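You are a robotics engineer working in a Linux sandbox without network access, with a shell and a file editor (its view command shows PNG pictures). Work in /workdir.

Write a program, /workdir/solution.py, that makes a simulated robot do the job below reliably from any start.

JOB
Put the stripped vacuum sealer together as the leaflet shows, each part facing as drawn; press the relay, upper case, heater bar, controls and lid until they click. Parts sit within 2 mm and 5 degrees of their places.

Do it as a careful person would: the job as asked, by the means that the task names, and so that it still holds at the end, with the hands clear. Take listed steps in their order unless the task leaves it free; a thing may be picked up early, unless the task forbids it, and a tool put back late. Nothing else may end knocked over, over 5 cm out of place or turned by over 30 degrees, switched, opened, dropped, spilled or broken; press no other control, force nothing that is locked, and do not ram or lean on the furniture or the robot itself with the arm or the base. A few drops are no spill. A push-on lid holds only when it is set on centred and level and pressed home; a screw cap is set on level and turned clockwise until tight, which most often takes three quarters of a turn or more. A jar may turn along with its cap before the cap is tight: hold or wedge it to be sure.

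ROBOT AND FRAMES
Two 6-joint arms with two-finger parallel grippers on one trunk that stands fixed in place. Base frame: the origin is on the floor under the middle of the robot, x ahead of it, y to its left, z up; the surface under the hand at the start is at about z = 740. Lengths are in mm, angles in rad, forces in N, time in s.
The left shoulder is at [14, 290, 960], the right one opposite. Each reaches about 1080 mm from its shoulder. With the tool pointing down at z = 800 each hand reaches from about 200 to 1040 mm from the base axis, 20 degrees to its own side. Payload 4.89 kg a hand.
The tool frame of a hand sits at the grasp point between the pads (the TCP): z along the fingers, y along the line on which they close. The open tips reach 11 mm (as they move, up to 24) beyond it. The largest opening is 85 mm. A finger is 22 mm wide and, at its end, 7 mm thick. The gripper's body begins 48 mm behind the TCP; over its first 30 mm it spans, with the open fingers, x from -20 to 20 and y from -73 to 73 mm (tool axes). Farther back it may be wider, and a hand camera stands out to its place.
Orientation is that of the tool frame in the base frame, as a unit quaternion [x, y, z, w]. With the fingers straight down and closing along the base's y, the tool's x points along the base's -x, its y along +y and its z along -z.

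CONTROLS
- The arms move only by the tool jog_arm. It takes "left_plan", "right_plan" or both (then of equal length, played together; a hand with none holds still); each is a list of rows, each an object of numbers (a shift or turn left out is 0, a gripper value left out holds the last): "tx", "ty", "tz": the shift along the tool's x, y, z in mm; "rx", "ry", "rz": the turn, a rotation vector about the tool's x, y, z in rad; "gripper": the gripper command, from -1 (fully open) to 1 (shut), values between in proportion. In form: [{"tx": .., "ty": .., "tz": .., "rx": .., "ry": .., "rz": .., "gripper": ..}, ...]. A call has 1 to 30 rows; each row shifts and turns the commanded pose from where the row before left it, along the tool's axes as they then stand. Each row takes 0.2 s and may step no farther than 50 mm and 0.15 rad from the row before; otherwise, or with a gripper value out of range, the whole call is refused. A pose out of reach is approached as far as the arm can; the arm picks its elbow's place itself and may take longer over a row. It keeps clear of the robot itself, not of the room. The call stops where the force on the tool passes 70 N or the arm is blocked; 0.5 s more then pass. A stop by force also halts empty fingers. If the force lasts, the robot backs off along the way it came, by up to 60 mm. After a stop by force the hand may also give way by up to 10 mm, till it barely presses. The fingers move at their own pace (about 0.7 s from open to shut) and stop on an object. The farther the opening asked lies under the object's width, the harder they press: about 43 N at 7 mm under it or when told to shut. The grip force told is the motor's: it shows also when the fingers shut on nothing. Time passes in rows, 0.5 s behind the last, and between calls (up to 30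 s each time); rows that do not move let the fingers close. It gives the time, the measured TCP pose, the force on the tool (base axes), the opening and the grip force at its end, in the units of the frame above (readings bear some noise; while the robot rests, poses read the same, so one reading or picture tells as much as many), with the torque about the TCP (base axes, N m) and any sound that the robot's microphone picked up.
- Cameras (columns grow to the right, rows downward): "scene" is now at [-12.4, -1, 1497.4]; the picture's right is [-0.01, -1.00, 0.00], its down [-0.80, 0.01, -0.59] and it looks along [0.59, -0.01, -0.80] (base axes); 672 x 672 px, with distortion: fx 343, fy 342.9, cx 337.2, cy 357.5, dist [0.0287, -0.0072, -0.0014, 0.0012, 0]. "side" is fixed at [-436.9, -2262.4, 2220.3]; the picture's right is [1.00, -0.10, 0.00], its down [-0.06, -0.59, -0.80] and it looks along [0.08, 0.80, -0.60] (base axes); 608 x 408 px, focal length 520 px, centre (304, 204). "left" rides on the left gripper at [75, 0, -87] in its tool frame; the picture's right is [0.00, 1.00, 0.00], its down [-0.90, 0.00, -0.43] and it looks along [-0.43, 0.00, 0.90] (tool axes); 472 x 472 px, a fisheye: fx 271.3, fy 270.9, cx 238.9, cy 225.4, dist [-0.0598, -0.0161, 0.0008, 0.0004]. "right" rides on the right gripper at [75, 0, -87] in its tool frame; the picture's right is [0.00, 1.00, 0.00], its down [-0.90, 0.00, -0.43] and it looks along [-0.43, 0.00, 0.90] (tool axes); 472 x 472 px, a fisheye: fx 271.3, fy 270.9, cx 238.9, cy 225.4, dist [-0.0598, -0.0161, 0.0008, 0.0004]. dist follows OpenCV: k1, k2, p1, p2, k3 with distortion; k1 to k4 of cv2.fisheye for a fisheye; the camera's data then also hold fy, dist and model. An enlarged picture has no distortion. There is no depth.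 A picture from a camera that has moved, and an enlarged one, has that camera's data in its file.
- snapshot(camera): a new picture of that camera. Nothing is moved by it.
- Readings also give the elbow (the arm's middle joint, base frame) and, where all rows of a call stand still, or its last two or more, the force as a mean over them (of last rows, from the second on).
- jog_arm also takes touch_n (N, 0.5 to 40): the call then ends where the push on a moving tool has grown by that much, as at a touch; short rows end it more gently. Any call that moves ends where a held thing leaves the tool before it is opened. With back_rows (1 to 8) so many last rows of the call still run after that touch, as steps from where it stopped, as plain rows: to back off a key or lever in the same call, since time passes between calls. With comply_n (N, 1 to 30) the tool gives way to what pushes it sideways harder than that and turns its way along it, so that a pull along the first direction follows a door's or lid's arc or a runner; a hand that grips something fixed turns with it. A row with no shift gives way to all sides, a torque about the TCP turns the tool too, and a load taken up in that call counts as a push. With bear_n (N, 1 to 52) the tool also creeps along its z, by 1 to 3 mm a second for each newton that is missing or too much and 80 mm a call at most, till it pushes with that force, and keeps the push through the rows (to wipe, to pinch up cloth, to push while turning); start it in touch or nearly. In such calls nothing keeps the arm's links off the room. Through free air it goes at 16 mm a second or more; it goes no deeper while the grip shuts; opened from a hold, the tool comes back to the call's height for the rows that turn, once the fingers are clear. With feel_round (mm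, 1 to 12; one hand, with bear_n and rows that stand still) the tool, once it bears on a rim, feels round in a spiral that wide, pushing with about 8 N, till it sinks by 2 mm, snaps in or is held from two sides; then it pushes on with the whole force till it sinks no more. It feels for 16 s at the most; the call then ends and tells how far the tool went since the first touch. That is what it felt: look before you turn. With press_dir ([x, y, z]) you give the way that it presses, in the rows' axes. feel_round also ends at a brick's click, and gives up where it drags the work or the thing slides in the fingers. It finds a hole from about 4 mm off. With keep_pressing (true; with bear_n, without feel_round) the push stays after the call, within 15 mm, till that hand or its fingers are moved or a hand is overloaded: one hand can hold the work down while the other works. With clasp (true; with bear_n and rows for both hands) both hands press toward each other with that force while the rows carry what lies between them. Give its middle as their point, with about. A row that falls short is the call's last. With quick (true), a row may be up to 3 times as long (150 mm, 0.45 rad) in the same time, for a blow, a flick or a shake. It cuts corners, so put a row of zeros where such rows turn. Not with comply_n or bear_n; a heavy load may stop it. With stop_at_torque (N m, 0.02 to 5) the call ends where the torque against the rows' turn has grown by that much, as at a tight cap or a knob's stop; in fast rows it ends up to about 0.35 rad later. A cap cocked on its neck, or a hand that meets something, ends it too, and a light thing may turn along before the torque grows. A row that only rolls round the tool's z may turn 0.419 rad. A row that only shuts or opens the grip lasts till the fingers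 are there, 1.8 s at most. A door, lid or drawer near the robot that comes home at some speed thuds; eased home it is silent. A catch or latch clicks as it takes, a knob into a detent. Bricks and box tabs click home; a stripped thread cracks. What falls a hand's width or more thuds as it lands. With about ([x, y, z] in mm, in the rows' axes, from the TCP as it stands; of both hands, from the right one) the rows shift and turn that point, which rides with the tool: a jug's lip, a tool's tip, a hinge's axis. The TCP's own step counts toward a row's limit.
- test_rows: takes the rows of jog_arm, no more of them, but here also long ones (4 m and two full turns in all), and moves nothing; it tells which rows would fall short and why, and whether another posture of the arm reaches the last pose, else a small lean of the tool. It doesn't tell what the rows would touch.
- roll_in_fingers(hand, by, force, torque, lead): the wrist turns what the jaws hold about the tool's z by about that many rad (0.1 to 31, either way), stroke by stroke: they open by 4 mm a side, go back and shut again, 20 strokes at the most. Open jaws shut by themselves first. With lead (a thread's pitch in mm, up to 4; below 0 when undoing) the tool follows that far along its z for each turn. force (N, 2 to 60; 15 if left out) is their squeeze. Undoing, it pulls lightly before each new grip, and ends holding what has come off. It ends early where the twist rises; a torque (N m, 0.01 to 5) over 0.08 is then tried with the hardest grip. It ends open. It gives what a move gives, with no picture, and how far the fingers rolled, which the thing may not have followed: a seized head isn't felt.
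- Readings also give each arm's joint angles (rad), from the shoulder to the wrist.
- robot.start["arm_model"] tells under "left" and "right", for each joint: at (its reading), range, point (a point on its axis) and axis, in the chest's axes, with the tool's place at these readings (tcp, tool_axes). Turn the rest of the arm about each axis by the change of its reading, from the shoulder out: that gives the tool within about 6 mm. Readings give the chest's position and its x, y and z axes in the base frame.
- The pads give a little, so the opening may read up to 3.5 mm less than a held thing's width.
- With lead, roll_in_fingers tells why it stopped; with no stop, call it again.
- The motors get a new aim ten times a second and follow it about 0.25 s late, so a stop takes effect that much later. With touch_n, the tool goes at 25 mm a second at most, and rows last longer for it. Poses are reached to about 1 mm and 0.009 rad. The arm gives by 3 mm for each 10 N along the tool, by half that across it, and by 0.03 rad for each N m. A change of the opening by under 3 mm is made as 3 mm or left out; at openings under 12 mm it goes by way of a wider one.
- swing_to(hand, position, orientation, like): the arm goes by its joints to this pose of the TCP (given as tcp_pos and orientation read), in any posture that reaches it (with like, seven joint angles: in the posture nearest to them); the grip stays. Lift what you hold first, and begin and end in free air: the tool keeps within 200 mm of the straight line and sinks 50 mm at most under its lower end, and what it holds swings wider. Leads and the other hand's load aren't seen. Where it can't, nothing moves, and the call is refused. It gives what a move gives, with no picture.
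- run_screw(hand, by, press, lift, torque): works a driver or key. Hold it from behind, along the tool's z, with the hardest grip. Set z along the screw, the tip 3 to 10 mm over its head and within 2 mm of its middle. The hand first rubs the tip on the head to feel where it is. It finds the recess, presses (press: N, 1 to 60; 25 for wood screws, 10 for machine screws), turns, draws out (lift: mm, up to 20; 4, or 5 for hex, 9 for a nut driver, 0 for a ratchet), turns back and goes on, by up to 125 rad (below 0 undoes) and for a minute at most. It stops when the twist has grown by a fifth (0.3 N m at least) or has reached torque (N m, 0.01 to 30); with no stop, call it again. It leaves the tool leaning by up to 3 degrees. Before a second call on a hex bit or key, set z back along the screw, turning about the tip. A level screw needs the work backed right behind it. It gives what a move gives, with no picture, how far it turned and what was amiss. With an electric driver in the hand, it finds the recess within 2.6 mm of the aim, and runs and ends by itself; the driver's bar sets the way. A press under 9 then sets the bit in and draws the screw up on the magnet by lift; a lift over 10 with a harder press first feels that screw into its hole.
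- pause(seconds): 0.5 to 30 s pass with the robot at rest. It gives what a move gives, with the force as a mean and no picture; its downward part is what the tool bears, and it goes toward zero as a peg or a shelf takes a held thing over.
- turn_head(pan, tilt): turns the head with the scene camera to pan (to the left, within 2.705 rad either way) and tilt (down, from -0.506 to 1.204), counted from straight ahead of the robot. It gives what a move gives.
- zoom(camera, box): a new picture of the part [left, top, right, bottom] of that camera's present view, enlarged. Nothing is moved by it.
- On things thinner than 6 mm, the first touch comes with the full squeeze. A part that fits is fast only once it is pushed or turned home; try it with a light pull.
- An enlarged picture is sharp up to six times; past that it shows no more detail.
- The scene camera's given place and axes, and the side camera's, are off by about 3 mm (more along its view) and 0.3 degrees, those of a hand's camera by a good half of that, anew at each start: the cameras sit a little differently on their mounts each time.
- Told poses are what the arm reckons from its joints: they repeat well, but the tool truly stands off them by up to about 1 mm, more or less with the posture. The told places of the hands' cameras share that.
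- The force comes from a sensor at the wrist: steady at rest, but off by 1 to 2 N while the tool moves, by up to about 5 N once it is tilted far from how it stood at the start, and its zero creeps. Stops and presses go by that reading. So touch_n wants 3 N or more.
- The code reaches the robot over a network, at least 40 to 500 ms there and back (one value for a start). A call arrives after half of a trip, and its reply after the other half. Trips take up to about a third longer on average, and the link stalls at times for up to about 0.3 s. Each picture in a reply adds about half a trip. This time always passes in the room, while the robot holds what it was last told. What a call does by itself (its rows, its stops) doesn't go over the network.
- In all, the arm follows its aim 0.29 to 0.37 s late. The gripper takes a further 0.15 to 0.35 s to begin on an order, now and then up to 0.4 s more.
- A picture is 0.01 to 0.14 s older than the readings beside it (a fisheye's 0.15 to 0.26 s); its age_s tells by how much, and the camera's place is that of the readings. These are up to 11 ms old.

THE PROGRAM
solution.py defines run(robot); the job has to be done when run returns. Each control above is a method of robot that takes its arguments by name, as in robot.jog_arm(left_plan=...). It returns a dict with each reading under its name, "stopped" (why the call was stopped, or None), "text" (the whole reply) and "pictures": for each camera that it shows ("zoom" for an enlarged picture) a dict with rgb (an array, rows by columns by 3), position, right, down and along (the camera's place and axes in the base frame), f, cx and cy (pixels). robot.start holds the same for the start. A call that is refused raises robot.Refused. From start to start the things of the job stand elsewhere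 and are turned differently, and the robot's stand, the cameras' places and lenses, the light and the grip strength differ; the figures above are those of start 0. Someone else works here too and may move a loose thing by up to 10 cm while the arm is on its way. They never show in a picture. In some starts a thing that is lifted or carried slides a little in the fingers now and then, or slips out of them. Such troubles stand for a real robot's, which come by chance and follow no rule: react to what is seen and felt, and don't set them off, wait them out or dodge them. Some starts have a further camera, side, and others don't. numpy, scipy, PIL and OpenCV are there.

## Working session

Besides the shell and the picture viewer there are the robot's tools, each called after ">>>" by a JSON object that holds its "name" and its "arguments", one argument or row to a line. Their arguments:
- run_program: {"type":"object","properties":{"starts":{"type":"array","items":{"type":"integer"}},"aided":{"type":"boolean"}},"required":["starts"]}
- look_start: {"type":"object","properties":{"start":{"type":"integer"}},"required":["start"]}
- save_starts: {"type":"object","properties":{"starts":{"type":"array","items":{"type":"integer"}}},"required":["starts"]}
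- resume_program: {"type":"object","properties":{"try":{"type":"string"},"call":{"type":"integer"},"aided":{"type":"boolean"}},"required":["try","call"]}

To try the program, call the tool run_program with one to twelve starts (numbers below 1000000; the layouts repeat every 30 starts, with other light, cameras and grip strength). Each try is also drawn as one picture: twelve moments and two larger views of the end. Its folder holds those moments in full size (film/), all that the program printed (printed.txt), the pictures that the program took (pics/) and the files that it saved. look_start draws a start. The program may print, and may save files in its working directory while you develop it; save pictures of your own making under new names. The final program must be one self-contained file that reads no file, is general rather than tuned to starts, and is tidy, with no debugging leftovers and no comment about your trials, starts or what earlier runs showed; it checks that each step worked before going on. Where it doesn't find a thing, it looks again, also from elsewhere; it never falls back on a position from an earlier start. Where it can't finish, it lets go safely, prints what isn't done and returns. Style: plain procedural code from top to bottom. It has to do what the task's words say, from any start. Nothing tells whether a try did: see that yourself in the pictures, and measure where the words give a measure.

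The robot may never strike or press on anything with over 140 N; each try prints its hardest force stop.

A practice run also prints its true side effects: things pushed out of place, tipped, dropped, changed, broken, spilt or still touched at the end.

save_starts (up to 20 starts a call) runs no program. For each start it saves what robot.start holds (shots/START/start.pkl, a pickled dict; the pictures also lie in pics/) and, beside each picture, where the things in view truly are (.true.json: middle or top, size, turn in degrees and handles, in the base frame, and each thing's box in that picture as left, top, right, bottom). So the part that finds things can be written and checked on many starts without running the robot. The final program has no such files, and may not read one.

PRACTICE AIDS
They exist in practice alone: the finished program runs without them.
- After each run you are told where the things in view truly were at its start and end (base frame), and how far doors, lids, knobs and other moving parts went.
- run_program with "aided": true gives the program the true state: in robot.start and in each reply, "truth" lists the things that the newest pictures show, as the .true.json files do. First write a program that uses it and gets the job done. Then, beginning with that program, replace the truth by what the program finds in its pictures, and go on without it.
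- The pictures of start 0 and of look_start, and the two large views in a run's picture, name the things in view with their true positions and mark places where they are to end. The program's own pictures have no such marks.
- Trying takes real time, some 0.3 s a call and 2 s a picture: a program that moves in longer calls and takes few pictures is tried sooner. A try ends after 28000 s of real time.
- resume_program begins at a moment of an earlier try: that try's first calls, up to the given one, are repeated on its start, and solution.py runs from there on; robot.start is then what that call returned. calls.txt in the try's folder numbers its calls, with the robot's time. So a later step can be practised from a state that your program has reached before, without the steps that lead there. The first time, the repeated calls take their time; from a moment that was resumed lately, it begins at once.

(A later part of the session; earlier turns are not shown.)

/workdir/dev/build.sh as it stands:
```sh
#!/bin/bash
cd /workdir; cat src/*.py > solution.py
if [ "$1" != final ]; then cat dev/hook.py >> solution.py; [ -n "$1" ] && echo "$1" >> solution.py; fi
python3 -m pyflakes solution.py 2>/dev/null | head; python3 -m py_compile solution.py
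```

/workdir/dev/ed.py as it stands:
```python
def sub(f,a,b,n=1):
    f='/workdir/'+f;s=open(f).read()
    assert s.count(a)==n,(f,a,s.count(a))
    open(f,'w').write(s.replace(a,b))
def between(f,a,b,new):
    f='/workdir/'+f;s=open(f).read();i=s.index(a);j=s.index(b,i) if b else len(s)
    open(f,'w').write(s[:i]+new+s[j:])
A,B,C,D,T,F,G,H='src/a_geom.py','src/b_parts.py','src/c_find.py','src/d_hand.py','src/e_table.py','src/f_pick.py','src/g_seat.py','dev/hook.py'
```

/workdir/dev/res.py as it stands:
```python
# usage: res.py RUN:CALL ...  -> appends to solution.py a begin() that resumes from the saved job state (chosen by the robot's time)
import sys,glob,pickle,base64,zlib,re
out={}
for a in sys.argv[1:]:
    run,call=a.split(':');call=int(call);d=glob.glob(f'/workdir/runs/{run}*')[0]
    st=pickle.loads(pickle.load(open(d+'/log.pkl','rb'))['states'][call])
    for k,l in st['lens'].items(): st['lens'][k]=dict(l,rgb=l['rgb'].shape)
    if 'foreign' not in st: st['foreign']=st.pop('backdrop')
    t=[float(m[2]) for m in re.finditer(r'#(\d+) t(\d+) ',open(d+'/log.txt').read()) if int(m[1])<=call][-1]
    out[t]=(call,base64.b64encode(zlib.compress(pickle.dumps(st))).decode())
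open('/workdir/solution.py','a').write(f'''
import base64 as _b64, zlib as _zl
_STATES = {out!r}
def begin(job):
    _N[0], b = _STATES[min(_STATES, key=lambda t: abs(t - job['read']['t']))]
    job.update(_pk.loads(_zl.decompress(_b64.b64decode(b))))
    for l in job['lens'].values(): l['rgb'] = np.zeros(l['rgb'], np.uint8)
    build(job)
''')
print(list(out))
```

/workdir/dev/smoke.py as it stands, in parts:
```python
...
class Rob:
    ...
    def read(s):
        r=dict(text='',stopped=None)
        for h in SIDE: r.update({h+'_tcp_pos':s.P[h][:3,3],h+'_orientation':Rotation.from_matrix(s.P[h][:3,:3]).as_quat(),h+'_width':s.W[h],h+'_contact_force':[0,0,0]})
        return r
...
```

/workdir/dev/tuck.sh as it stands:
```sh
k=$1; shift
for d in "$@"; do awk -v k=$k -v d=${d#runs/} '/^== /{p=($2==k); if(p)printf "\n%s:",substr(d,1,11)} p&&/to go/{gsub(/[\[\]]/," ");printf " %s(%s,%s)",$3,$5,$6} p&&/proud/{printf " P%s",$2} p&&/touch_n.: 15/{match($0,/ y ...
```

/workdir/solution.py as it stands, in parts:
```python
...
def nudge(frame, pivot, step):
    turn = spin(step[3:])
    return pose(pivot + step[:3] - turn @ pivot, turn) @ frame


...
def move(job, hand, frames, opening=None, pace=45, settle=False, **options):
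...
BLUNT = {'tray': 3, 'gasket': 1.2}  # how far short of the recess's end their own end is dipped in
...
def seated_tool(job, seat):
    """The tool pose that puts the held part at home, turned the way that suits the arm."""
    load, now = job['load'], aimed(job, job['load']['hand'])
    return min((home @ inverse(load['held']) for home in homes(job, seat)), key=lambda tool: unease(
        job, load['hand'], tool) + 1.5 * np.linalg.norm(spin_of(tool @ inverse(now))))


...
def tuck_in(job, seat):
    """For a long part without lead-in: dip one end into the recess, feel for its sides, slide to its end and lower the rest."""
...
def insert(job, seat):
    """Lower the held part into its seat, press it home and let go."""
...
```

```bash
cd /workdir; cat src/f_pick.py
```

```text
# ---------------------------------------------------------------- choosing a grasp
# A hold on an upright part: the place of the fingertips (x, y, z), their turn in quarters, and the width between them.
# A grasp: the tool's pose, the width, and how much less firm it is than the best.
# A plan is a dict: the hand, the tool's pose in the part's frame, the width, the opening, and what the grasp is for.

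KEY_HOLDS = [(0, 0, 8, 0, 14), (0, 0, 8, 1, 20)]
HOLDS = {
    'valve': [(0, 0, 15, 0, 18), (0, 0, 15, 1, 22)], 'pump': [(22, 0, 17, 0, 27.6)],
    'transformer': [(0, 0, 20, 1, 46), (0, 0, 17, 0, 35.6)], 'pipe': [(0, 0, 5, 0, 10)],
    'filter': [(0, 0, 9, n / 3, 18) for n in range(6)], 'relay': [(0, 0, 9, 0, 15), (0, 0, 9, 1, 20)],
    'board': [(0, 0, 6, 0, 24)], 'upper case': [(0, 40.5, 25, 0, 51)],
    'tray': [(0, 0, 7.5, 0, 16)], 'heater': [(0, 0, 6.5, 0, 10)], 'gasket': [(0, 0, 6, 0, 36)],
    'knob': [(0, 0, 4, n / 3, 24) for n in range(6)], 'catch': [(0, 0, 10, 0, 24), (0, 0, 10, 1, 12)],
    'display': [(0, 0, 8, 0, 20), (0, 0, 8, 1, 44)], 'green key': KEY_HOLDS, 'orange key': KEY_HOLDS,
    'blue key': KEY_HOLDS, 'lid': [(0, 0, 17, 0, 56)],
}


def upright(frame):
    return frame[2, 2] > 0.9


def heading(way):
    return np.arctan2(way[1], way[0])


def grasp_pose(tips, yaw, tilt, span):
    return tool_pose(tips, yaw, tilt) @ pose((0, 0, -tip(span)))


def level_ways(model, frame):
    """The level axes of a resting part, each way round, across which the fingers can span it."""
    axes = [k for k in range(3) if abs(frame[2, k]) < 0.5]
    return [s * unit(frame[:3, k] * (1, 1, 0)) for k, other in (axes, axes[::-1]) for s in (-1, 1)
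            if model['size'][other] < 74]


def centred_grasp(model, frame, tips, yaw, tilt):
    """A grasp that is centred on what lies between the pads, with the width of that."""
    tool = tool_pose(tips, yaw, tilt)
    x, y, _ = carry(inverse(tool) @ frame, model['points']).T
    y = y[np.abs(x) < PAD_WIDTH / 2]
    return tool @ pose((0, (y.min() + y.max()) / 2, -tip(np.ptp(y)))), round(np.ptp(y), 1), 0


def seating_grasps(kind, frame):
    return [(frame @ grasp_pose((x, y, z), (quarters + flip) * QUARTER, 0, span), span, 0)
            for x, y, z, quarters, span in HOLDS[kind] for flip in (0, 2)]


def turning_grasps(kind, frame):
    """Slanted grasps from which a quarter turn of the hand about its closing line stands the part up.
    Where there are none, the turn sets it on another side or on its flat end, from which there are."""
    model, grasps = MODELS[kind], []
    middle, ways = carry(frame, model['middle']), level_ways(model, frame)
    for way in [way for way in ways if way @ frame[:3, 2] > 0.7] or [
            way for way in ways if model['symmetry'] > 1 or way @ frame[:3, 0] < 0.7]:
        foot, low = (box_corners(model, frame) @ np.column_stack([way, UP])).min(0)
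        for yaw, tilt in ((heading(-way), -0.62), (heading(way), QUARTER - 0.62)):
            sine, cosine = abs(np.sin(tilt)), np.cos(tilt)
            out = max(foot + 1.2 + PAD_WIDTH / 2 * cosine - middle @ way, -6 * sine)
            up = max(low + 1.2 + PAD_WIDTH / 2 * sine - middle[2], -6 * cosine)
            grasps.append(centred_grasp(model, frame, middle + out * way + up * UP, yaw, tilt))
    return grasps


def leaning_grasp(model, frame, hold, span, aside, tilt, roll):
    """An upright grasp shifted aside, leant about the fingertips and raised till they clear the table and the part.
    A roll lifts one pad, which must still bite."""
    tips = carry(hold, (aside, 0, tip(span))) - 3 * abs(tilt) * UP
    tool = nudge(grasp_pose(tips, yaw_and_tilt(hold)[0], tilt, span), tips, np.r_[0, 0, 0, roll * hold[:3, 0]])
    pads = carry(tool, [(x, s * (span / 2 + y), tip(span + 14)) for x in (-10, 10) for s in (-1, 1) for y in (7, 13)])
    rise = max(box_corners(model, frame)[:, 2].min() + 1 - pads[:, 2].min(), 0)
    while (tilt or roll) and rise < 15 and true_gaps(model, frame, pads + rise * UP).min() < 0.5:
        rise += 1
    tool = raised(tool, rise)
    x, y, z = carry(inverse(tool) @ frame, model['points']).T
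    bite = tip(span) - z[(np.abs(x) < 9) & (y * np.sign(tool[2, 1]) > span / 2 - 8)].min(initial=tip(span))
    drawback = 10 * abs(tilt) + min(abs(aside), 15) + rise + abs(roll) * (300 + 200 * max(5 - bite, 0))
    return tool, span + 6 * abs(roll), drawback


def fetching_grasps(kind, frame):
    """Any grasps, leaning and off-centre ones too, by which the part can be brought to a better place."""
    model = MODELS[kind]
    holds = seating_grasps(kind, frame) if upright(frame) else [
        centred_grasp(model, frame, carry(frame, model['middle']) - depth * UP, heading(way), 0)
        for way in level_ways(model, frame) for depth in (3, -1)]
    grasps, ends = [], [-0.43, 0.43] if is_long(model) and not is_broad(model) else []
    for hold, span, _ in holds:
        asides = [-8, 8] + [end * np.ptp(box_corners(model, frame) @ hold[:3, 0]) for end in ends]
        grasps += [leaning_grasp(model, frame, hold, span, aside, 0, 0) for aside in asides]
        inward = np.sign(np.cross(UP, hold[:3, 0]) @ hold[:3, 3])
        grasps += [leaning_grasp(model, frame, hold, span, 0, tilt, inward * roll) for tilt in (0, -0.4, 0.4, -0.7, 0.7)
                   for roll in ((0, 0.2, 0.35) if model['symmetry'] < 4 else (0,))]
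    return grasps


def unease(job, hand, tool):
    """What speaks against a tool pose: strain, reaching across, and earlier mishaps near it."""
    mishaps = [(np.linalg.norm((frame - tool)[:2, 3]), np.trace(frame[:3, :3].T @ tool[:3, :3]) > 2.9)
               for other, frame in job['shunned'] if other == hand]
    return (max(strain(job, hand, tool), strain(job, hand, raised(tool, 70)))
            + sum(6 * (apart < 120) + 30 * (apart < 40 and parallel) for apart, parallel in mishaps)
            + 0.02 * max(100 - SIDE[hand] * tool[1, 3], 0) + abs(wrist(hand, tool)['roll']))


def homes(job, seat):
    """The poses in which a part is at home on its seat."""
    return [job['case']['pose'] @ pose(seat['place']) @ twin for twin in twins(MODELS[seat['kind']])[::-1]]


def plans(job, thing, frame, seat, hands, fetching=False):
    """The ways to take up a part that lies at the given pose, the best first."""
    level = levelled(MODELS[thing['kind']], frame)
    purpose, grasps = ('seat', seating_grasps) if upright(level) else ('turn', turning_grasps)
    if fetching:
        purpose, grasps = 'fetch', fetching_grasps
    found = []
    for tool, span, drawback in grasps(thing['kind'], level):
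        hold = inverse(level) @ tool
        tool = frame @ hold
        crowded, opening = min((crowding(job, carry(tool, hand_points(span + room)), thing) + cost, span + room)
                               for room, cost in ((14, 0), (7, 3)))
        swept = grid((-10, -opening / 2), (10, opening / 2), 2.5, tip(span) - 4)
        crowded += crowding(job, carry(tool, swept), thing)
        for hand in hands:
            cost = crowded + drawback + unease(job, hand, tool) + job['detour'] * fetching
            if purpose == 'seat' and job['case']['pose'] is not None:
                cost += min(unease(job, hand, home @ hold) for home in homes(job, seat))
            found.append(dict(cost=cost, hand=hand, hold=hold, span=span, opening=opening, purpose=purpose))
    return sorted(found, key=lambda plan: plan['cost'])


def best_plan(job, thing, seat, hands):
    found = [] if perched(job, thing) else plans(job, thing, thing['pose'], seat, hands)[:1]
    if not found or found[0]['cost'] > job['detour']:
        found += plans(job, thing, thing['pose'], seat, hands, True)[:1]
    if not found:
        lose(job, thing, 'lies so that it cannot be gripped')
    return min(found, key=lambda plan: plan['cost'])


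# ---------------------------------------------------------------- taking parts up and putting them down

SQUEEZE = {'gasket': 6}
WEIGHT = {'pump': 1.3, 'transformer': 3.1, 'upper case': 3.3, 'lid': 1.5}


def lose(job, thing, why):
    job['refuted'].append(middle_of(job, thing))
    if not thing['strayed']:
        thing['last'] = middle_of(job, thing)
    thing['pose'] = None
    raise Hitch(f'the {thing["kind"]} {why}')


def misfit(job, thing, frame):
    """How far a part at a pose would sink into or float over what is under it."""
    model, known = MODELS[thing['kind']], known_shapes(job, thing)
    points = carry(frame, model['points'])
    gap = min(points[:, 2].min() - TABLE, *(true_gaps(other, place, points).min() for other, place in known))
    return max(-gap, min(gap, *(true_gaps(model, frame, carry(place, other['points'])).min() for other, place in known)))


def evidence(views, sheet, model, frame, merit, others):
    """How well a fitted pose explains the views: by its colours, and the more the more of its edges show."""
    edges = sum(model['weight'][edges_in(view, model, frame, others)[0]].sum() for view in views)
    colours = likeness(sheet, model, frame, stencil(model, frame, sheet['frame'][:3, 3], others), np.zeros((1, 3)))[1, 0]
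    return max(merit - 0.3, 0.01) * edges ** 0.7 * colours


def ranked(job, thing, views, sheet, frames, others):
    """Fit poses of a part to two views, freely along the first one's line of sight: (rating, pose), the best first."""
    model, eye, fits = MODELS[thing['kind']], views[0]['frame'][:3, 3], []
    for frame in frames:
        axes = Rotation.align_vectors([unit(carry(frame, model['middle']) - eye)], [-UP])[0].as_matrix()
        frame, merit = refine(views, model, frame, (2.5, 2.5, 18, 0.08, 0.08, 0.05), others, axes)
        likely = np.abs(frame[2, :3]).max() / max(misfit(job, thing, frame) / 2, 1) ** 0.5
        fits.append((likely * evidence(views, sheet, model, frame, merit, others), frame))
    return sorted(fits, key=lambda entry: -entry[0])


def triangulate(job, hand, thing, first, sheet, frames):
    """Look at a part whose height is unsure from a second place; gives the pose that both views bear out best."""
    model, before = MODELS[thing['kind']], fingers(job, hand)
    aside = min((pose(s * 45 * unit(before[1][:3, 1] * (1, 1, 0)) + 10 * UP) @ aimed(job, hand) for s in (-1, 1)),
                key=lambda tool: unease(job, hand, tool) + safe_height(job, hand, tool))
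    travel(job, hand, [aside], settle=True)
    second = look(job, hand, box_corners(model, thing['pose']), 30)
    near_home = [home for seat in SEATS if seat['kind'] == thing['kind'] for home in homes(job, seat)[:1]
                 if gaps(model, home, middle_of(job, thing)) < 25]
    others = [before, fingers(job, hand), (job['built'], job['case']['pose'])]
    distinct = [frame for n, frame in enumerate(frames) if not any(alike(model, frame, other, 4) for other in frames[:n])]
    return ranked(job, thing, [first, second], sheet, near_home + distinct[:10], others)[0][1]


def glance(job, hand, thing, reach, any_side):
    """Search for a thing with the hand's camera, within reach of where it is thought to lie.
    Gives the view, its chart, what else is in it and the finds."""
    model, middle = model_of(job, thing), middle_of(job, thing)
    others = [fingers(job, hand)] + ([] if thing is job['case'] else [(job['built'], job['case']['pose'])])
    view = look(job, hand, box_corners(model, thing['pose']), reach + 6)
    step = np.clip(model['size'][:2].min() / 8, 1.6, 2.6 if any_side and model['size'][1] < 50 else 4)
    cast = colour_cast(view['rgb'], job['cast'][hand], (0.12, 0.08))
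    sheet = chart(view, cast, step / 1.6 / pixel_size(view, middle))
    places = grid(middle - reach, middle + reach, step, TABLE)
    if any_side:
        sheet = unexplained(sheet, known_shapes(job, thing))
        places = places[~hidden(*others[0], places, view['frame'][:3, 3])]
        return view, sheet, others, stray_sightings(job, view, sheet, thing, places, step, others)
    rest = pose((-middle[0], -middle[1], -TABLE)) @ thing['pose']
    return view, sheet, others, sightings(view, sheet, model, [rest], places, step, others)


def locate(job, hand, thing, reach, any_side=False):
    """Find a thing's exact pose with the hand's camera."""
    model, middle, expected = model_of(job, thing), middle_of(job, thing), thing['pose']
    view, sheet, others, found = glance(job, hand, thing, reach, any_side)
    if not found or found[0][0] < (FAINTEST if any_side else 0.16):
        lose(job, thing, 'is not where it was seen')
    thing['pose'] = levelled(model, found[0][1])
    if np.abs(middle_of(job, thing) - middle)[:2].max() > 30:
        raise Hitch(f'the {thing["kind"]} lies elsewhere')
    if perched(job, thing):
        frame = triangulate(job, hand, thing, view, sheet, [expected, *(frame for _, frame in found)])
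        thing['pose'] = frame if is_broad(model) else levelled(model, frame)
        return view
    views = study(job, hand, model, thing['pose'], 4)
    doubt = (7 if is_long(model) else 3, 3, 0, 0, 0, 8 / model['size'].max())
    fits = []
    for rating, frame in found[:6 if any_side else 3]:
        if rating > 0.55 * found[0][0] and not (any_side and overlaps(job, thing, frame)):
            frame, merit = refine(views, model, frame, doubt, others, spin((0, 0, heading(frame[:3, 0]))))
            reversed_since = frame[:2, 2] @ expected[:2, 2] < -0.7
            fits.append((evidence(views, sheet, model, frame, merit, others) / (1 + 0.5 * reversed_since)
                         if any_side else merit, frame))
    thing['pose'] = max(fits, key=lambda entry: entry[0], default=found[0])[1]
    return views[0]


def overlook(job, spot, yaw):
    """Bring the hand that is best placed high over a spot; tells which hand it is."""
    _, hand, tool = min(((unease(job, hand, tool), hand, tool) for hand in SIDE for tool in (
        tool_pose(spot + 170 * UP, yaw + flip) for flip in (0, np.pi))), key=lambda option: option[0])
    hover(job, hand, raised(tool, max(safe_height(job, hand, tool) - tool[2, 3], 0)))
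    return hand


def vantage(job, hand, thing, grasp):
    """A pose near a grasp from which the camera looks straight down on a part, or along a long part.
    It leans toward the shoulder if the part lies far out."""
    model, yaw = MODELS[thing['kind']], yaw_and_tilt(grasp)[0]
    top = np.r_[middle_of(job, thing)[:2], box_corners(model, thing['pose'])[:, 2].max()]
    if not is_long(model):
        tools = {turn: tool_pose(top + (55 + 0.2 * model['size'].max()) * UP, yaw + turn)
                 @ pose(-job['mount'][hand][:3, 3] * (1, 1, 0)) for turn in np.arange(-6, 6) * np.pi / 6}
    elif upright(thing['pose']):
        tools = {0: tool_pose(grasp[:3, 3] + 110 * UP, yaw)}
    else:
        tools = {turn: tool_pose(top + 110 * UP, yaw + turn) for turn in (-QUARTER, QUARTER)}
    across = unit(np.cross(UP, shoulder(hand) - top))
    options = [(2 * abs(turn) + 250 * lean, nudge(tool, top, np.r_[60 * lean * UP, lean * across]))
               for turn, tool in tools.items() for lean in (0, 0.15, 0.3, 0.45, 0.6)]
    return min(options, key=lambda option: option[0] + unease(job, hand, option[1])
               + crowding(job, carry(raised(option[1], -10), hand_points(70))))[1]


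def examine(job, hand, thing, grasp):
    """Look at a part from near by, to know its place and which side is its foot.
    One that fell and may stand on its head is taken to do so: on its way round, it shows its foot."""
    model = MODELS[thing['kind']]
    hover(job, hand, vantage(job, hand, thing, grasp))
    view = locate(job, hand, thing, 45 if thing['strayed'] or model['size'][0] > 60 else 20, thing['strayed'])
    if perched(job, thing):
        return
    aside = (middle_of(job, thing) - view['frame'][:3, 3]) * (1, 1, 0)
    if thing['kind'] in PLAIN and here(job, hand)[2, 2] < -0.995:
        if np.linalg.norm(aside) > 4:
            travel(job, hand, [pose(aside) @ aimed(job, hand)], settle=True)
            view = locate(job, hand, thing, 8, thing['strayed'])
        thing['pose'] = foot_found(view, model, thing['pose'])
    thing['fell'] = thing['fell'] and upright(thing['pose']) and thing['kind'] in SAME_FROM_ABOVE
    if thing['fell']:
        thing['pose'] = thing['pose'] @ nudge(np.eye(4), model['middle'], np.r_[0, 0, 0, np.pi, 0, 0])


def gripped(job):
    """The held part's pose."""
    return here(job, job['load']['hand']) @ job['load']['held']


def close_on(job, thing, plan):
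    """Grip a part and note how it sits in the fingers."""
    hand, tool, span, unsure = plan['hand'], thing['pose'] @ plan['hold'], plan['span'], perched(job, thing)
    hover(job, hand, raised(tool, 6 * unsure), plan['opening'], 40)
    if unsure:
        unloaded = borne(job, hand)
        move(job, hand, [raised(tool, -1)], pace=1, touch_n=4)
    grip(job, hand, max(span - SQUEEZE.get(thing['kind'], 10 + 8 * unsure), 0))
    if not -4.8 - 8 * unsure < width(job, hand) - span < 2.5 + 8 * unsure or width(job, hand) < 5:
        grip(job, hand, plan['opening'])
        if unsure:
            lose(job, thing, 'was not between the fingers')
        thing['strayed'] = True
        raise Hitch(f'the fingers missed the {thing["kind"]}')
    model = shape(gasket(width(job, hand) / 36)) if thing['kind'] == 'gasket' else MODELS[thing['kind']]
    tool = here(job, hand)
    slip = inverse(tool) @ thing['pose'] @ plan['hold']
    squared = tool @ pose(slip[:3, 3] * (1, 0, 1), spin(spin_of(slip) * (0, 1, 0))) @ inverse(plan['hold'])
    frame, _ = refine(study(job, hand, model, squared, 4 + 8 * unsure), model, squared,
                      (3 + 3 * unsure, 0.8, 8 * unsure, 0, 0.3 * unsure, 0.012),
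                      [fingers(job, hand), (job['built'], job['case']['pose'])], spin((0, 0, yaw_and_tilt(tool)[0])))
    job['load'] = dict(plan, thing=thing, model=model, held=inverse(tool) @ frame, width=width(job, hand))
    thing['pose'] = None
    if unsure:
        start = aimed(job, hand)
        travel(job, hand, [raised(start, 20)], pace=4)
        if borne(job, hand) - unloaded > WEIGHT.get(thing['kind'], 0.5) + 1.5:
            move(job, hand, [start], pace=2, touch_n=8)
            release(job, plan['opening'] - span)
            raise Hitch(f'something came up with the {thing["kind"]}')
        travel(job, hand, [raised(start, 60)], pace=10)


def make_room(job, thing, seat, limit):
    """Push a part with the shut fingertips to where it is easier to grip, if that costs less than the limit."""
    model, frame = MODELS[thing['kind']], thing['pose']
    corners, options = box_corners(model, frame), []
    turns = heading(frame[:3, np.abs(frame[2, :2]).argmin()]) + QUARTER * np.arange(4)
    for way in (np.array([np.cos(turn), np.sin(turn), 0]) for turn in turns):
        tips = np.r_[middle_of(job, thing)[:2], corners[:, 2].min() + 5] - (np.ptp(corners @ way) / 2 + 14) * way
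        cost, hand, tool = min(((crowding(job, carry(tool, hand_points(0))) + unease(job, hand, tool), hand, tool)
                                for hand in SIDE for tool in (grasp_pose(tips, turn, 0, 0) for turn in turns)),
                               key=lambda option: option[0])
        for far in (18, 36, 54, 72):
            after = pose(far * way) @ frame
            cost += 5 + crowding(job, carry(raised(after, 5), model['points'][::4]), thing) / 3
            options.append((cost + sum(plan['cost'] for plan in plans(job, thing, after, seat, SIDE, True)[:1]),
                            hand, tool, (far + 5) * way))
    cost, hand, tool, by = min(options, key=lambda option: option[0])
    if cost > limit:
        return
    hover(job, hand, tool, 0, 40)
    shift(job, hand, by, pace=2, touch_n=6)
    thing.update(pose=pose((here(job, hand) - tool)[:3, 3] - 5 * unit(by)) @ frame, strayed=True)
    shift(job, hand, 45 * UP - 3 * unit(by))
    raise Hitch(f'the {thing["kind"]} needed more room')


def take(job, thing, seat):
    """Take up a part in the best way that is open; a way that fails is shunned from then on.
    A part that is hemmed in, or was twice gripped in vain, is pushed aside; after two more grips it is sought anew."""
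    plan = best_plan(job, thing, seat, SIDE)
    hand, tool = plan['hand'], thing['pose'] @ plan['hold']
    try:
        if not thing.pop('known', False):
            examine(job, hand, thing, tool)
            plan = best_plan(job, thing, seat, [hand])
            tool = thing['pose'] @ plan['hold']
        job['grips'] += 1
        if job['grips'] % 6 == 0:
            lose(job, thing, 'could not be taken up')
        if job['grips'] % 6 == 3:
            make_room(job, thing, seat, np.inf)
        if plan['cost'] > 200 and not perched(job, thing):
            make_room(job, thing, seat, plan['cost'] / 2)
        close_on(job, thing, plan)
    except Hitch:
        job['shunned'].append((hand, tool))
        raise
    job.update(searches=0, grips=0)
    return plan


def release(job, room):
    load = job['load']
    load['thing']['pose'] = gripped(job)
    grip(job, load['hand'], load['span'] + room)
    job['load'] = None


def free_spots(job, model, near):
    """Places on the table with room round them for a part and the fingers, those near a point first."""
    spots = grid((320, -450), (720, 450), 25, TABLE)
    turns = np.arange(16) * np.pi / 8
    ring = np.column_stack([np.cos(turns), np.sin(turns), 0 * turns])
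    taken = sum((skyline(job, (spots[:, None] + radius * ring).reshape(-1, 3)) > TABLE).reshape(len(spots), -1).sum(1)
                * 60 / radius for radius in np.arange(10, model['size'].max() / 2 + 75, 15))
    chosen = []
    for spot in spots[np.argsort(taken + 0.01 * np.linalg.norm(spots - near, axis=1))]:
        if len(chosen) < 5 and all(np.linalg.norm(spot - other) > 90 for other in chosen):
            chosen.append(spot)
    return chosen


def put_down(job, seat, stand_up=False):
    """Set the held part on a free place from which it is easy to take again."""
    load = job['load']
    hand, thing, model = load['hand'], load['thing'], MODELS[load['thing']['kind']]
    axes = gripped(job)[:3, :3]
    if stand_up:
        tool = here(job, hand)
        axes = spin(tool[:3, 1] * -np.sign(yaw_and_tilt(tool)[1]) * QUARTER) @ axes
    rest = resting(model, spin_of(levelled(model, pose(axes=axes))))
    points = bulk(job, hand, None)
    options = []
    for spot in free_spots(job, model, (460, 180 * SIDE[hand], TABLE)) + thing['first']:
        for yaw in np.arange(12) * np.pi / 6:
            frame = flat(*spot, yaw) @ rest
            tool = frame @ inverse(load['held'])
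            options.append((crowding(job, carry(raised(tool, 1), points)) + unease(job, hand, tool), frame))
    options = sorted(options, key=lambda option: option[0])[:24]
    frame = min(options, key=lambda option: option[0] + sum(
        plan['cost'] for plan in plans(job, thing, option[1], seat, SIDE)[:1]))[1]
    tool = frame @ inverse(load['held'])
    hover(job, hand, raised(tool, 30 if thing['strayed'] or abs(tool[2, 1]) > 0.1 else 14), None)
    move(job, hand, [raised(tool, -12)], pace=1, touch_n=4)
    release(job, 14)
    thing['pose'] = pose(np.r_[middle_of(job, thing)[:2] - carry(frame, model['middle'])[:2], 0]) @ frame
    thing['known'] = np.abs(frame[2, :3]) @ model['size'] > 80
    shift(job, hand, 45 * UP)
```

```bash
cd /workdir/dev; cat > /tmp/e1.py <<'EOF'
from ed import *
between(G,"def tuck_in(job, seat):","def insert(job, seat):",'''def tuck_in(job, seat):
    """For a long part without lead-in: dip one end into the recess, feel for its sides, slide to its end and lower the rest.
    If the recess's end does not push back, feel more widely."""
    load = job['load']
    hand, tool, foot, dip = load['hand'], seated_tool(job, seat), load['held'][:3, 3], 0.05
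    rise, short = dip * load['model']['size'][0] / 2, -BLUNT[seat['kind']]
    for sweep in (1.6, 2.6, 3.2):
        steps = [(short, 0, 7 + rise, dip), *((short, aside, 1 + rise, dip) for aside in (0, sweep, -sweep, 0)),
                 (2.6, 0, 1 + rise, dip), (2.6, 0, rise / 2, dip / 2), (2.2, 0, 0.5, 0)]
        frames = [tool @ nudge(np.eye(4), foot, np.array([x, y, -up, 0, -pitch, 0])) for x, y, up, pitch in steps]
        if move(job, hand, frames, pace=0.6, touch_n=15) or job['read'][hand + '_contact_force'] @ tool[:3, 0] < -1:
            return


''')
EOF
python3 -c "import sys;sys.path.insert(0,'.');exec(open('/tmp/e1.py').read())"; cd ..; bash dev/build.sh; python3 dev/res.py 040_start22:263 040_start24:236; python3 -m py_compile solution.py
```

```text
[547.0, 493.0]
```

>>> {"name": "resume_program", "arguments": {
  "try": "040_start22",
  "call": 263
}}

```text
start 22: the program ran to its end; ended at 1224 s after 341 calls; force stops 0; side effects: none; picture: runs/041_start22/film.png
truly, at the start (base frame, mm): lower case middle [724.0, 40.0, 754.0], turned -95.0 degrees; transformer middle [609.0, -157.0, 759.0], turned 100.0 degrees; small pump middle [850.0, -187.0, 757.0], turned -97.0 degrees; air valve middle [1010.0, -264.0, 757.0], turned -135.0 degrees; air filter middle [549.0, -332.0, 750.0], turned -45.0 degrees; air pipe middle [881.0, -333.0, 748.0], turned -77.0 degrees; control board middle [719.0, -197.0, 748.0], turned -4.0 degrees; drip tray middle [826.0, 389.0, 747.0], turned -4.0 degrees; oblong gasket middle [781.0, 322.0, 746.0], turned 6.0 degrees; relay middle [746.0, -279.0, 747.0], turned -104.0 degrees; upper case middle [900.0, 29.0, 766.0], turned -89.0 degrees; heater bar middle [766.0, 537.0,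 746.0], turned 53.0 degrees; lid catch middle [602.0, -102.0, 746.0], turned 172.0 degrees; lid catch middle [942.0, -328.0, 746.0], turned 107.0 degrees; green key top middle [711.0, -140.0, 747.0], turned 42.0 degrees; orange key top middle [553.0, -277.0, 747.0], turned 64.0 degrees
truly, at the end (base frame, mm): lower case middle [725.0, 40.0, 754.0], turned -95.0 degrees; transformer middle [773.0, 129.0, 765.0], turned 85.0 degrees; small pump middle [765.0, 37.0, 763.0], turned -95.0 degrees; air valve middle [758.0, -53.0, 763.0], turned 85.0 degrees; air filter middle [692.0, -57.0, 756.0], turned -47.0 degrees; air pipe middle [760.0, -23.0, 781.0], turned -94.0 degrees; control board middle [705.0, 94.0, 759.0], turned 85.0 degrees; drip tray middle [705.0, 42.0, 781.0], turned -95.0 degrees; oblong gasket middle [704.0, 41.0, 784.0], turned 85.0 degrees; relay middle [696.0, -6.0, 756.0], turned -95.0 degrees; upper case middle [725.0, 40.0, 786.0], turned -95.0 degrees; heater bar middle [671.0, 45.0, 780.0], turned 85.0 degrees; lid catch middle [707.0, 171.0, 783.0], turned -95.0 degrees; lid catch middle [684.0, -86.0, 783.0], turned 85.0 degrees; green key top middle [764.0, 4.0, 804.0], turned 85.0 degrees; orange key top middle [761.0, -31.0, 804.0], turned 85.0 degrees
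The sealer is put together.
```

>>> {"name": "resume_program", "arguments": {
  "try": "040_start24",
  "call": 236
}}

```text
start 24: the program ran to its end; ended at 1136 s after 320 calls; force stops 0; side effects: none; picture: runs/042_start24/film.png
truly, at the start (base frame, mm): lower case middle [486.0, 120.0, 754.0], turned 178.0 degrees; transformer middle [396.0, -109.0, 759.0], turned -40.0 degrees; small pump middle [694.0, -313.0, 757.0], turned -79.0 degrees; air valve middle [743.0, -291.0, 757.0], turned 101.0 degrees; air filter middle [786.0, -226.0, 750.0], turned 30.0 degrees; air pipe middle [854.0, -205.0, 748.0], turned 15.0 degrees; control board middle [742.0, -136.0, 748.0], turned 142.0 degrees; drip tray middle [643.0, 439.0, 747.0], turned 0.0 degrees; oblong gasket middle [643.0, 386.0, 746.0], turned 1.0 degrees; relay middle [584.0, -141.0, 747.0], turned 10.0 degrees; upper case middle [743.0, 85.0, 766.0], turned -90.0 degrees; heater bar middle [680.0, 558.0, 746.0], turned -46.0 degrees; lid catch middle [405.0, -335.0, 746.0], turned -90.0 degrees; lid catch middle [558.0, -52.0, 746.0], turned 177.0 degrees; green key top middle [371.0, -216.0, 747.0], turned 31.0 degrees; orange key top middle [712.0, -219.0, 747.0], turned -144.0 degrees
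truly, at the end (base frame, mm): lower case middle [483.0, 120.0, 754.0], turned 179.0 degrees; transformer middle [575.0, 78.0, 765.0], turned -1.0 degrees; small pump middle [482.0, 80.0, 763.0], turned 179.0 degrees; air valve middle [392.0, 82.0, 763.0], turned 179.0 degrees; air filter middle [383.0, 148.0, 756.0], turned 30.0 degrees; air pipe middle [423.0, 82.0, 781.0], turned -1.0 degrees; control board middle [535.0, 144.0, 759.0], turned 179.0 degrees; drip tray middle [483.0, 141.0, 781.0], turned -1.0 degrees; oblong gasket middle [483.0, 141.0, 784.0], turned -1.0 degrees; relay middle [435.0, 146.0, 756.0], turned -1.0 degrees; upper case middle [483.0, 120.0, 786.0], turned 179.0 degrees; heater bar middle [484.0, 175.0, 780.0], turned -1.0 degrees; lid catch middle [354.0, 152.0, 783.0], turned 180.0 degrees; lid catch middle [612.0, 148.0, 783.0], turned -1.0 degrees; green key top middle [450.0, 79.0, 804.0], turned -1.0 degrees; orange key top middle [415.0, 79.0, 804.0], turned -180.0 degrees
The sealer is put together.
```

```bash
cd /workdir; bash dev/tuck.sh tray runs/041_* runs/042_*; bash dev/tuck.sh gasket runs/041_* runs/042_*; echo; bash dev/build.sh
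```

```text
041_start22: l{y-95.2 t-0.0 F[0.1,-2.6,1.2]} 1.1(-0.83,0.03) 0.1(-0.72,-0.16) P-0.5 P-0.2
042_start24: l{y-1.4 t-0.7 F[2.9,1.1,0.7]} 0.8(0.83,0.45) 0.2(0.96,0.56) P0.3 P0.3

041_start22: l{y84.7 t-0.0 F[0.7,4.4,1.3]} 0.1(0.52,-0.41) -0.0(0.52,-0.51) P-0.9 P-1.0
042_start24: l{y-1.1 t-0.3 F[-0.2,0.6,1.9]} l{y-1.3 t-0.6 F[3.4,0.6,1.1]} 1.0(0.55,0.72) -0.0(0.75,0.53) P-0.2 P-0.3
```

>>> {"name": "run_program", "arguments": {
  "starts": [25,26,27,28,29]
}}

```text
start 25: the program ran to its end; ended at 1204 s after 673 calls; force stops 0; side effects: none; picture: runs/043_start25/film.png
truly, at the start (base frame, mm): lower case middle [386.0, 21.0, 754.0], turned 18.0 degrees; transformer middle [658.0, -326.0, 759.0], turned -23.0 degrees; small pump middle [543.0, -421.0, 757.0], turned 72.0 degrees; air valve middle [482.0, -208.0, 757.0], turned -82.0 degrees; air filter middle [507.0, -151.0, 750.0], turned -75.0 degrees; air pipe middle [559.0, -337.0, 748.0], turned 21.0 degrees; control board middle [744.0, -276.0, 748.0], turned 75.0 degrees; drip tray middle [583.0, 334.0, 747.0], turned -3.0 degrees; oblong gasket middle [580.0, 279.0, 746.0], turned -1.0 degrees; relay middle [775.0, -405.0, 747.0], turned -4.0 degrees; upper case middle [685.0, -1.0, 766.0], turned -96.0 degrees; heater bar middle [489.0, 194.0, 746.0], turned -155.0 degrees; lid catch middle [342.0, -256.0, 746.0], turned -76.0 degrees; lid catch middle [556.0, -276.0, 746.0], turned 110.0 degrees; green key top middle [423.0, -190.0, 747.0], turned 109.0 degrees; orange key top middle [601.0, -192.0, 747.0], turned -153.0 degrees
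truly, at the end (base frame, mm): lower case middle [386.0, 21.0, 754.0], turned 18.0 degrees; transformer middle [285.0, 30.0, 765.0], turned 17.0 degrees; small pump middle [374.0, 59.0, 763.0], turned 18.0 degrees; air valve middle [460.0, 86.0, 763.0], turned 18.0 degrees; air filter middle [489.0, 27.0, 756.0], turned -65.0 degrees; air pipe middle [431.0, 77.0, 781.0], turned 17.0 degrees; control board middle [344.0, -19.0, 759.0], turned 18.0 degrees; drip tray middle [392.0, 1.0, 781.0], turned 18.0 degrees; oblong gasket middle [392.0, 1.0, 784.0], turned 18.0 degrees; relay middle [439.0, 11.0, 756.0], turned 18.0 degrees; upper case middle [386.0, 21.0, 786.0], turned 18.0 degrees; heater bar middle [402.0, -32.0, 780.0], turned -162.0 degrees; lid catch middle [272.0, -47.0, 783.0], turned 18.0 degrees; lid catch middle [518.0, 31.0, 783.0], turned 18.0 degrees; green key top middle [403.0, 70.0, 804.0], turned -162.0 degrees; orange key top middle [437.0, 81.0, 804.0], turned -162.0 degrees
the heater lies elsewhere; trying again
The sealer is put together.

start 26: the program ran to its end; ended at 1181 s after 596 calls; force stops 0; side effects: none; picture: runs/043_start26/film.png
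truly, at the start (base frame, mm): lower case middle [532.0, 54.0, 754.0], turned -157.0 degrees; transformer middle [541.0, -208.0, 759.0], turned 176.0 degrees; small pump middle [608.0, -391.0, 757.0], turned -179.0 degrees; air valve middle [859.0, -226.0, 757.0], turned -166.0 degrees; air filter middle [652.0, -247.0, 750.0], turned 7.0 degrees; air pipe middle [852.0, -349.0, 748.0], turned 130.0 degrees; control board middle [752.0, -180.0, 748.0], turned -101.0 degrees; drip tray middle [787.0, 441.0, 747.0], turned -172.0 degrees; oblong gasket middle [622.0, 353.0, 746.0], turned 165.0 degrees; relay middle [627.0, -142.0, 747.0], turned 23.0 degrees; upper case middle [794.0, 55.0, 766.0], turned -91.0 degrees; heater bar middle [703.0, 547.0, 746.0], turned 30.0 degrees; lid catch middle [590.0, -304.0, 746.0], turned 141.0 degrees; lid catch middle [792.0, -315.0, 746.0], turned -85.0 degrees; green key top middle [576.0, -101.0, 747.0], turned 119.0 degrees; orange key top middle [552.0, -154.0, 747.0], turned 124.0 degrees
truly, at the end (base frame, mm): lower case middle [532.0, 54.0, 754.0], turned -157.0 degrees; transformer middle [633.0, 54.0, 765.0], turned -156.0 degrees; small pump middle [548.0, 17.0, 763.0], turned -157.0 degrees; air valve middle [465.0, -19.0, 763.0], turned -157.0 degrees; air filter middle [431.0, 37.0, 756.0], turned 16.0 degrees; air pipe middle [493.0, -7.0, 781.0], turned -157.0 degrees; control board middle [570.0, 97.0, 759.0], turned -157.0 degrees; drip tray middle [523.0, 73.0, 781.0], turned -157.0 degrees; oblong gasket middle [523.0, 73.0, 784.0], turned -157.0 degrees; relay middle [478.0, 58.0, 756.0], turned -156.0 degrees; upper case middle [532.0, 54.0, 786.0], turned -157.0 degrees; heater bar middle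 [510.0, 104.0, 780.0], turned 23.0 degrees; lid catch middle [402.0, 30.0, 783.0], turned 23.0 degrees; lid catch middle [638.0, 132.0, 783.0], turned -156.0 degrees; green key top middle [519.0, 2.0, 804.0], turned -157.0 degrees; orange key top middle [487.0, -11.0, 804.0], turned -157.0 degrees
the fingers missed the heater; trying again
the fingers missed the heater; trying again
the heater needed more room; trying again
the heater lies elsewhere; trying again
the heater lies elsewhere; trying again
The sealer is put together.

start 27: the program ran to its end; ended at 1481 s after 809 calls; force stops 0; side effects: none; picture: runs/043_start27/film.png
truly, at the start (base frame, mm): lower case middle [489.0, -39.0, 754.0], turned -148.0 degrees; transformer middle [676.0, -275.0, 759.0], turned -58.0 degrees; small pump middle [764.0, -257.0, 757.0], turned 141.0 degrees; air valve middle [539.0, -332.0, 757.0], turned -147.0 degrees; air filter middle [591.0, -254.0, 750.0], turned -81.0 degrees; air pipe middle [637.0, -369.0, 748.0], turned -27.0 degrees; control board middle [829.0, -354.0, 748.0], turned 169.0 degrees; drip tray middle [539.0, 339.0, 747.0], turned 22.0 degrees; oblong gasket middle [579.0, 244.0, 746.0], turned -6.0 degrees; relay middle [513.0, -256.0, 747.0], turned 18.0 degrees; upper case middle [743.0, -65.0, 766.0], turned -90.0 degrees; heater bar middle [754.0, 412.0, 746.0], turned 43.0 degrees; lid catch middle [461.0, -215.0, 746.0], turned -112.0 degrees; lid catch middle [422.0, -390.0, 746.0], turned 55.0 degrees; green key top middle [606.0, -296.0, 747.0], turned -128.0 degrees; orange key top middle [530.0, -390.0, 747.0], turned -23.0 degrees
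truly, at the end (base frame, mm): lower case middle [489.0, -39.0, 754.0], turned -148.0 degrees; transformer middle [589.0, -24.0, 765.0], turned 32.0 degrees; small pump middle [510.0, -73.0, 763.0], turned -148.0 degrees; air valve middle [434.0, -120.0, 763.0], turned -148.0 degrees; air filter middle [390.0, -70.0, 756.0], turned -72.0 degrees; air pipe middle [459.0, -104.0, 781.0], turned 32.0 degrees; control board middle [520.0, 10.0, 759.0], turned -149.0 degrees; drip tray middle [477.0, -21.0, 781.0], turned 32.0 degrees; oblong gasket middle [477.0, -21.0, 784.0], turned 32.0 degrees; relay middle [435.0, -43.0, 756.0], turned 31.0 degrees; upper case middle [489.0, -39.0, 786.0], turned -148.0 degrees; heater bar middle [460.0, 8.0, 780.0], turned 32.0 degrees; lid catch middle [583.0, 54.0, 783.0], turned -148.0 degrees; lid catch middle [363.0, -81.0, 783.0], turned -148.0 degrees; green key top middle [484.0, -92.0, 804.0], turned -149.0 degrees; orange key top middle [454.0, -110.0, 804.0], turned 31.0 degrees
the pump is not in its seat; trying again
the knob is not where it was seen; trying again
the knob lies elsewhere; trying again
the right hand was stopped on its way; trying again
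the knob was not between the fingers; trying again
the knob needed more room; trying again
The sealer is put together.

start 28: the program ran to its end; ended at 1187 s after 560 calls; force stops 0; side effects: none; picture: runs/043_start28/film.png
truly, at the start (base frame, mm): lower case middle [598.0, -3.0, 754.0], turned -89.0 degrees; transformer middle [557.0, -188.0, 759.0], turned -20.0 degrees; small pump middle [897.0, -304.0, 757.0], turned -91.0 degrees; air valve middle [952.0, -257.0, 757.0], turned 162.0 degrees; air filter middle [812.0, -384.0, 750.0], turned 67.0 degrees; air pipe middle [749.0, -207.0, 748.0], turned -82.0 degrees; control board middle [821.0, -204.0, 748.0], turned -89.0 degrees; drip tray middle [879.0, 397.0, 747.0], turned 179.0 degrees; oblong gasket middle [795.0, 341.0, 746.0], turned -175.0 degrees; relay middle [444.0, -291.0, 747.0], turned -133.0 degrees; upper case middle [786.0, 21.0, 766.0], turned -88.0 degrees; heater bar middle [534.0, 419.0, 746.0], turned 161.0 degrees; lid catch middle [780.0, -289.0, 746.0], turned 120.0 degrees; lid catch middle [555.0, -288.0, 746.0], turned 149.0 degrees; green key top middle [706.0, -376.0, 747.0], turned -57.0 degrees; orange key top middle [508.0, -257.0, 747.0], turned -127.0 degrees
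truly, at the end (base frame, mm): lower case middle [598.0, -3.0, 754.0], turned -89.0 degrees; transformer middle [636.0, 91.0, 765.0], turned -89.0 degrees; small pump middle [638.0, -3.0, 763.0], turned -89.0 degrees; air valve middle [640.0, -93.0, 763.0], turned 91.0 degrees; air filter middle [575.0, -104.0, 756.0], turned 70.0 degrees; air pipe middle [640.0, -63.0, 781.0], turned -89.0 degrees; control board middle [572.0, 49.0, 759.0], turned -89.0 degrees; drip tray middle [577.0, -3.0, 781.0], turned 91.0 degrees; oblong gasket middle [577.0, -3.0, 784.0], turned 91.0 degrees; relay middle [574.0, -52.0, 756.0], turned -89.0 degrees; upper case middle [598.0, -3.0, 786.0], turned -89.0 degrees; heater bar middle [543.0, -4.0, 780.0], turned 91.0 degrees; lid catch middle [570.0, -133.0, 783.0], turned -88.0 degrees; lid catch middle [565.0, 125.0, 783.0], turned 91.0 degrees; green key top middle [641.0, -34.0, 804.0], turned -89.0 degrees; orange key top middle [641.0, -69.0, 804.0], turned -89.0 degrees
The sealer is put together.

start 29: the program ran to its end; ended at 1597 s after 738 calls; force stops 0; side effects: none; picture: runs/043_start29/film.png
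truly, at the start (base frame, mm): lower case middle [429.0, 102.0, 754.0], turned 177.0 degrees; transformer middle [347.0, -30.0, 759.0], turned 64.0 degrees; small pump middle [641.0, -81.0, 757.0], turned 161.0 degrees; air valve middle [264.0, -157.0, 757.0], turned -53.0 degrees; air filter middle [394.0, -319.0, 750.0], turned -179.0 degrees; air pipe middle [381.0, -143.0, 748.0], turned 110.0 degrees; control board middle [861.0, -165.0, 748.0], turned 118.0 degrees; drip tray middle [466.0, 551.0, 747.0], turned -175.0 degrees; oblong gasket middle [409.0, 445.0, 746.0], turned -160.0 degrees; relay middle [487.0, -32.0, 747.0], turned -28.0 degrees; upper case middle [693.0, 135.0, 766.0], turned -90.0 degrees; heater bar middle [785.0, 493.0, 746.0], turned 16.0 degrees; lid catch middle [751.0, -76.0, 746.0], turned 46.0 degrees; lid catch middle [643.0, -165.0, 746.0], turned 77.0 degrees; green key top middle [607.0, -223.0, 747.0], turned -20.0 degrees; orange key top middle [431.0, -78.0, 747.0], turned 80.0 degrees
truly, at the end (base frame, mm): lower case middle [430.0, 101.0, 754.0], turned 177.0 degrees; transformer middle [521.0, 56.0, 765.0], turned -2.0 degrees; small pump middle [428.0, 62.0, 763.0], turned 177.0 degrees; air valve middle [338.0, 66.0, 763.0], turned -3.0 degrees; air filter middle [332.0, 132.0, 756.0], turned 172.0 degrees; air pipe middle [368.0, 65.0, 781.0], turned -3.0 degrees; control board middle [483.0, 124.0, 759.0], turned 177.0 degrees; drip tray middle [431.0, 122.0, 781.0], turned 177.0 degrees; oblong gasket middle [431.0, 122.0, 784.0], turned 177.0 degrees; relay middle [384.0, 129.0, 756.0], turned -3.0 degrees; upper case middle [430.0, 101.0, 786.0], turned 177.0 degrees; heater bar middle [433.0, 156.0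, 780.0], turned -3.0 degrees; lid catch middle [303.0, 138.0, 783.0], turned -3.0 degrees; lid catch middle [561.0, 124.0, 783.0], turned 177.0 degrees; green key top middle [396.0, 61.0, 804.0], turned -3.0 degrees; orange key top middle [361.0, 63.0, 804.0], turned 176.0 degrees
the left hand was stopped on its way; trying again
the fingers missed the catch; trying again
the catch lies elsewhere; trying again
the catch is not where it was seen; trying again
the right hand was stopped on its way; trying again
The sealer is put together.
```

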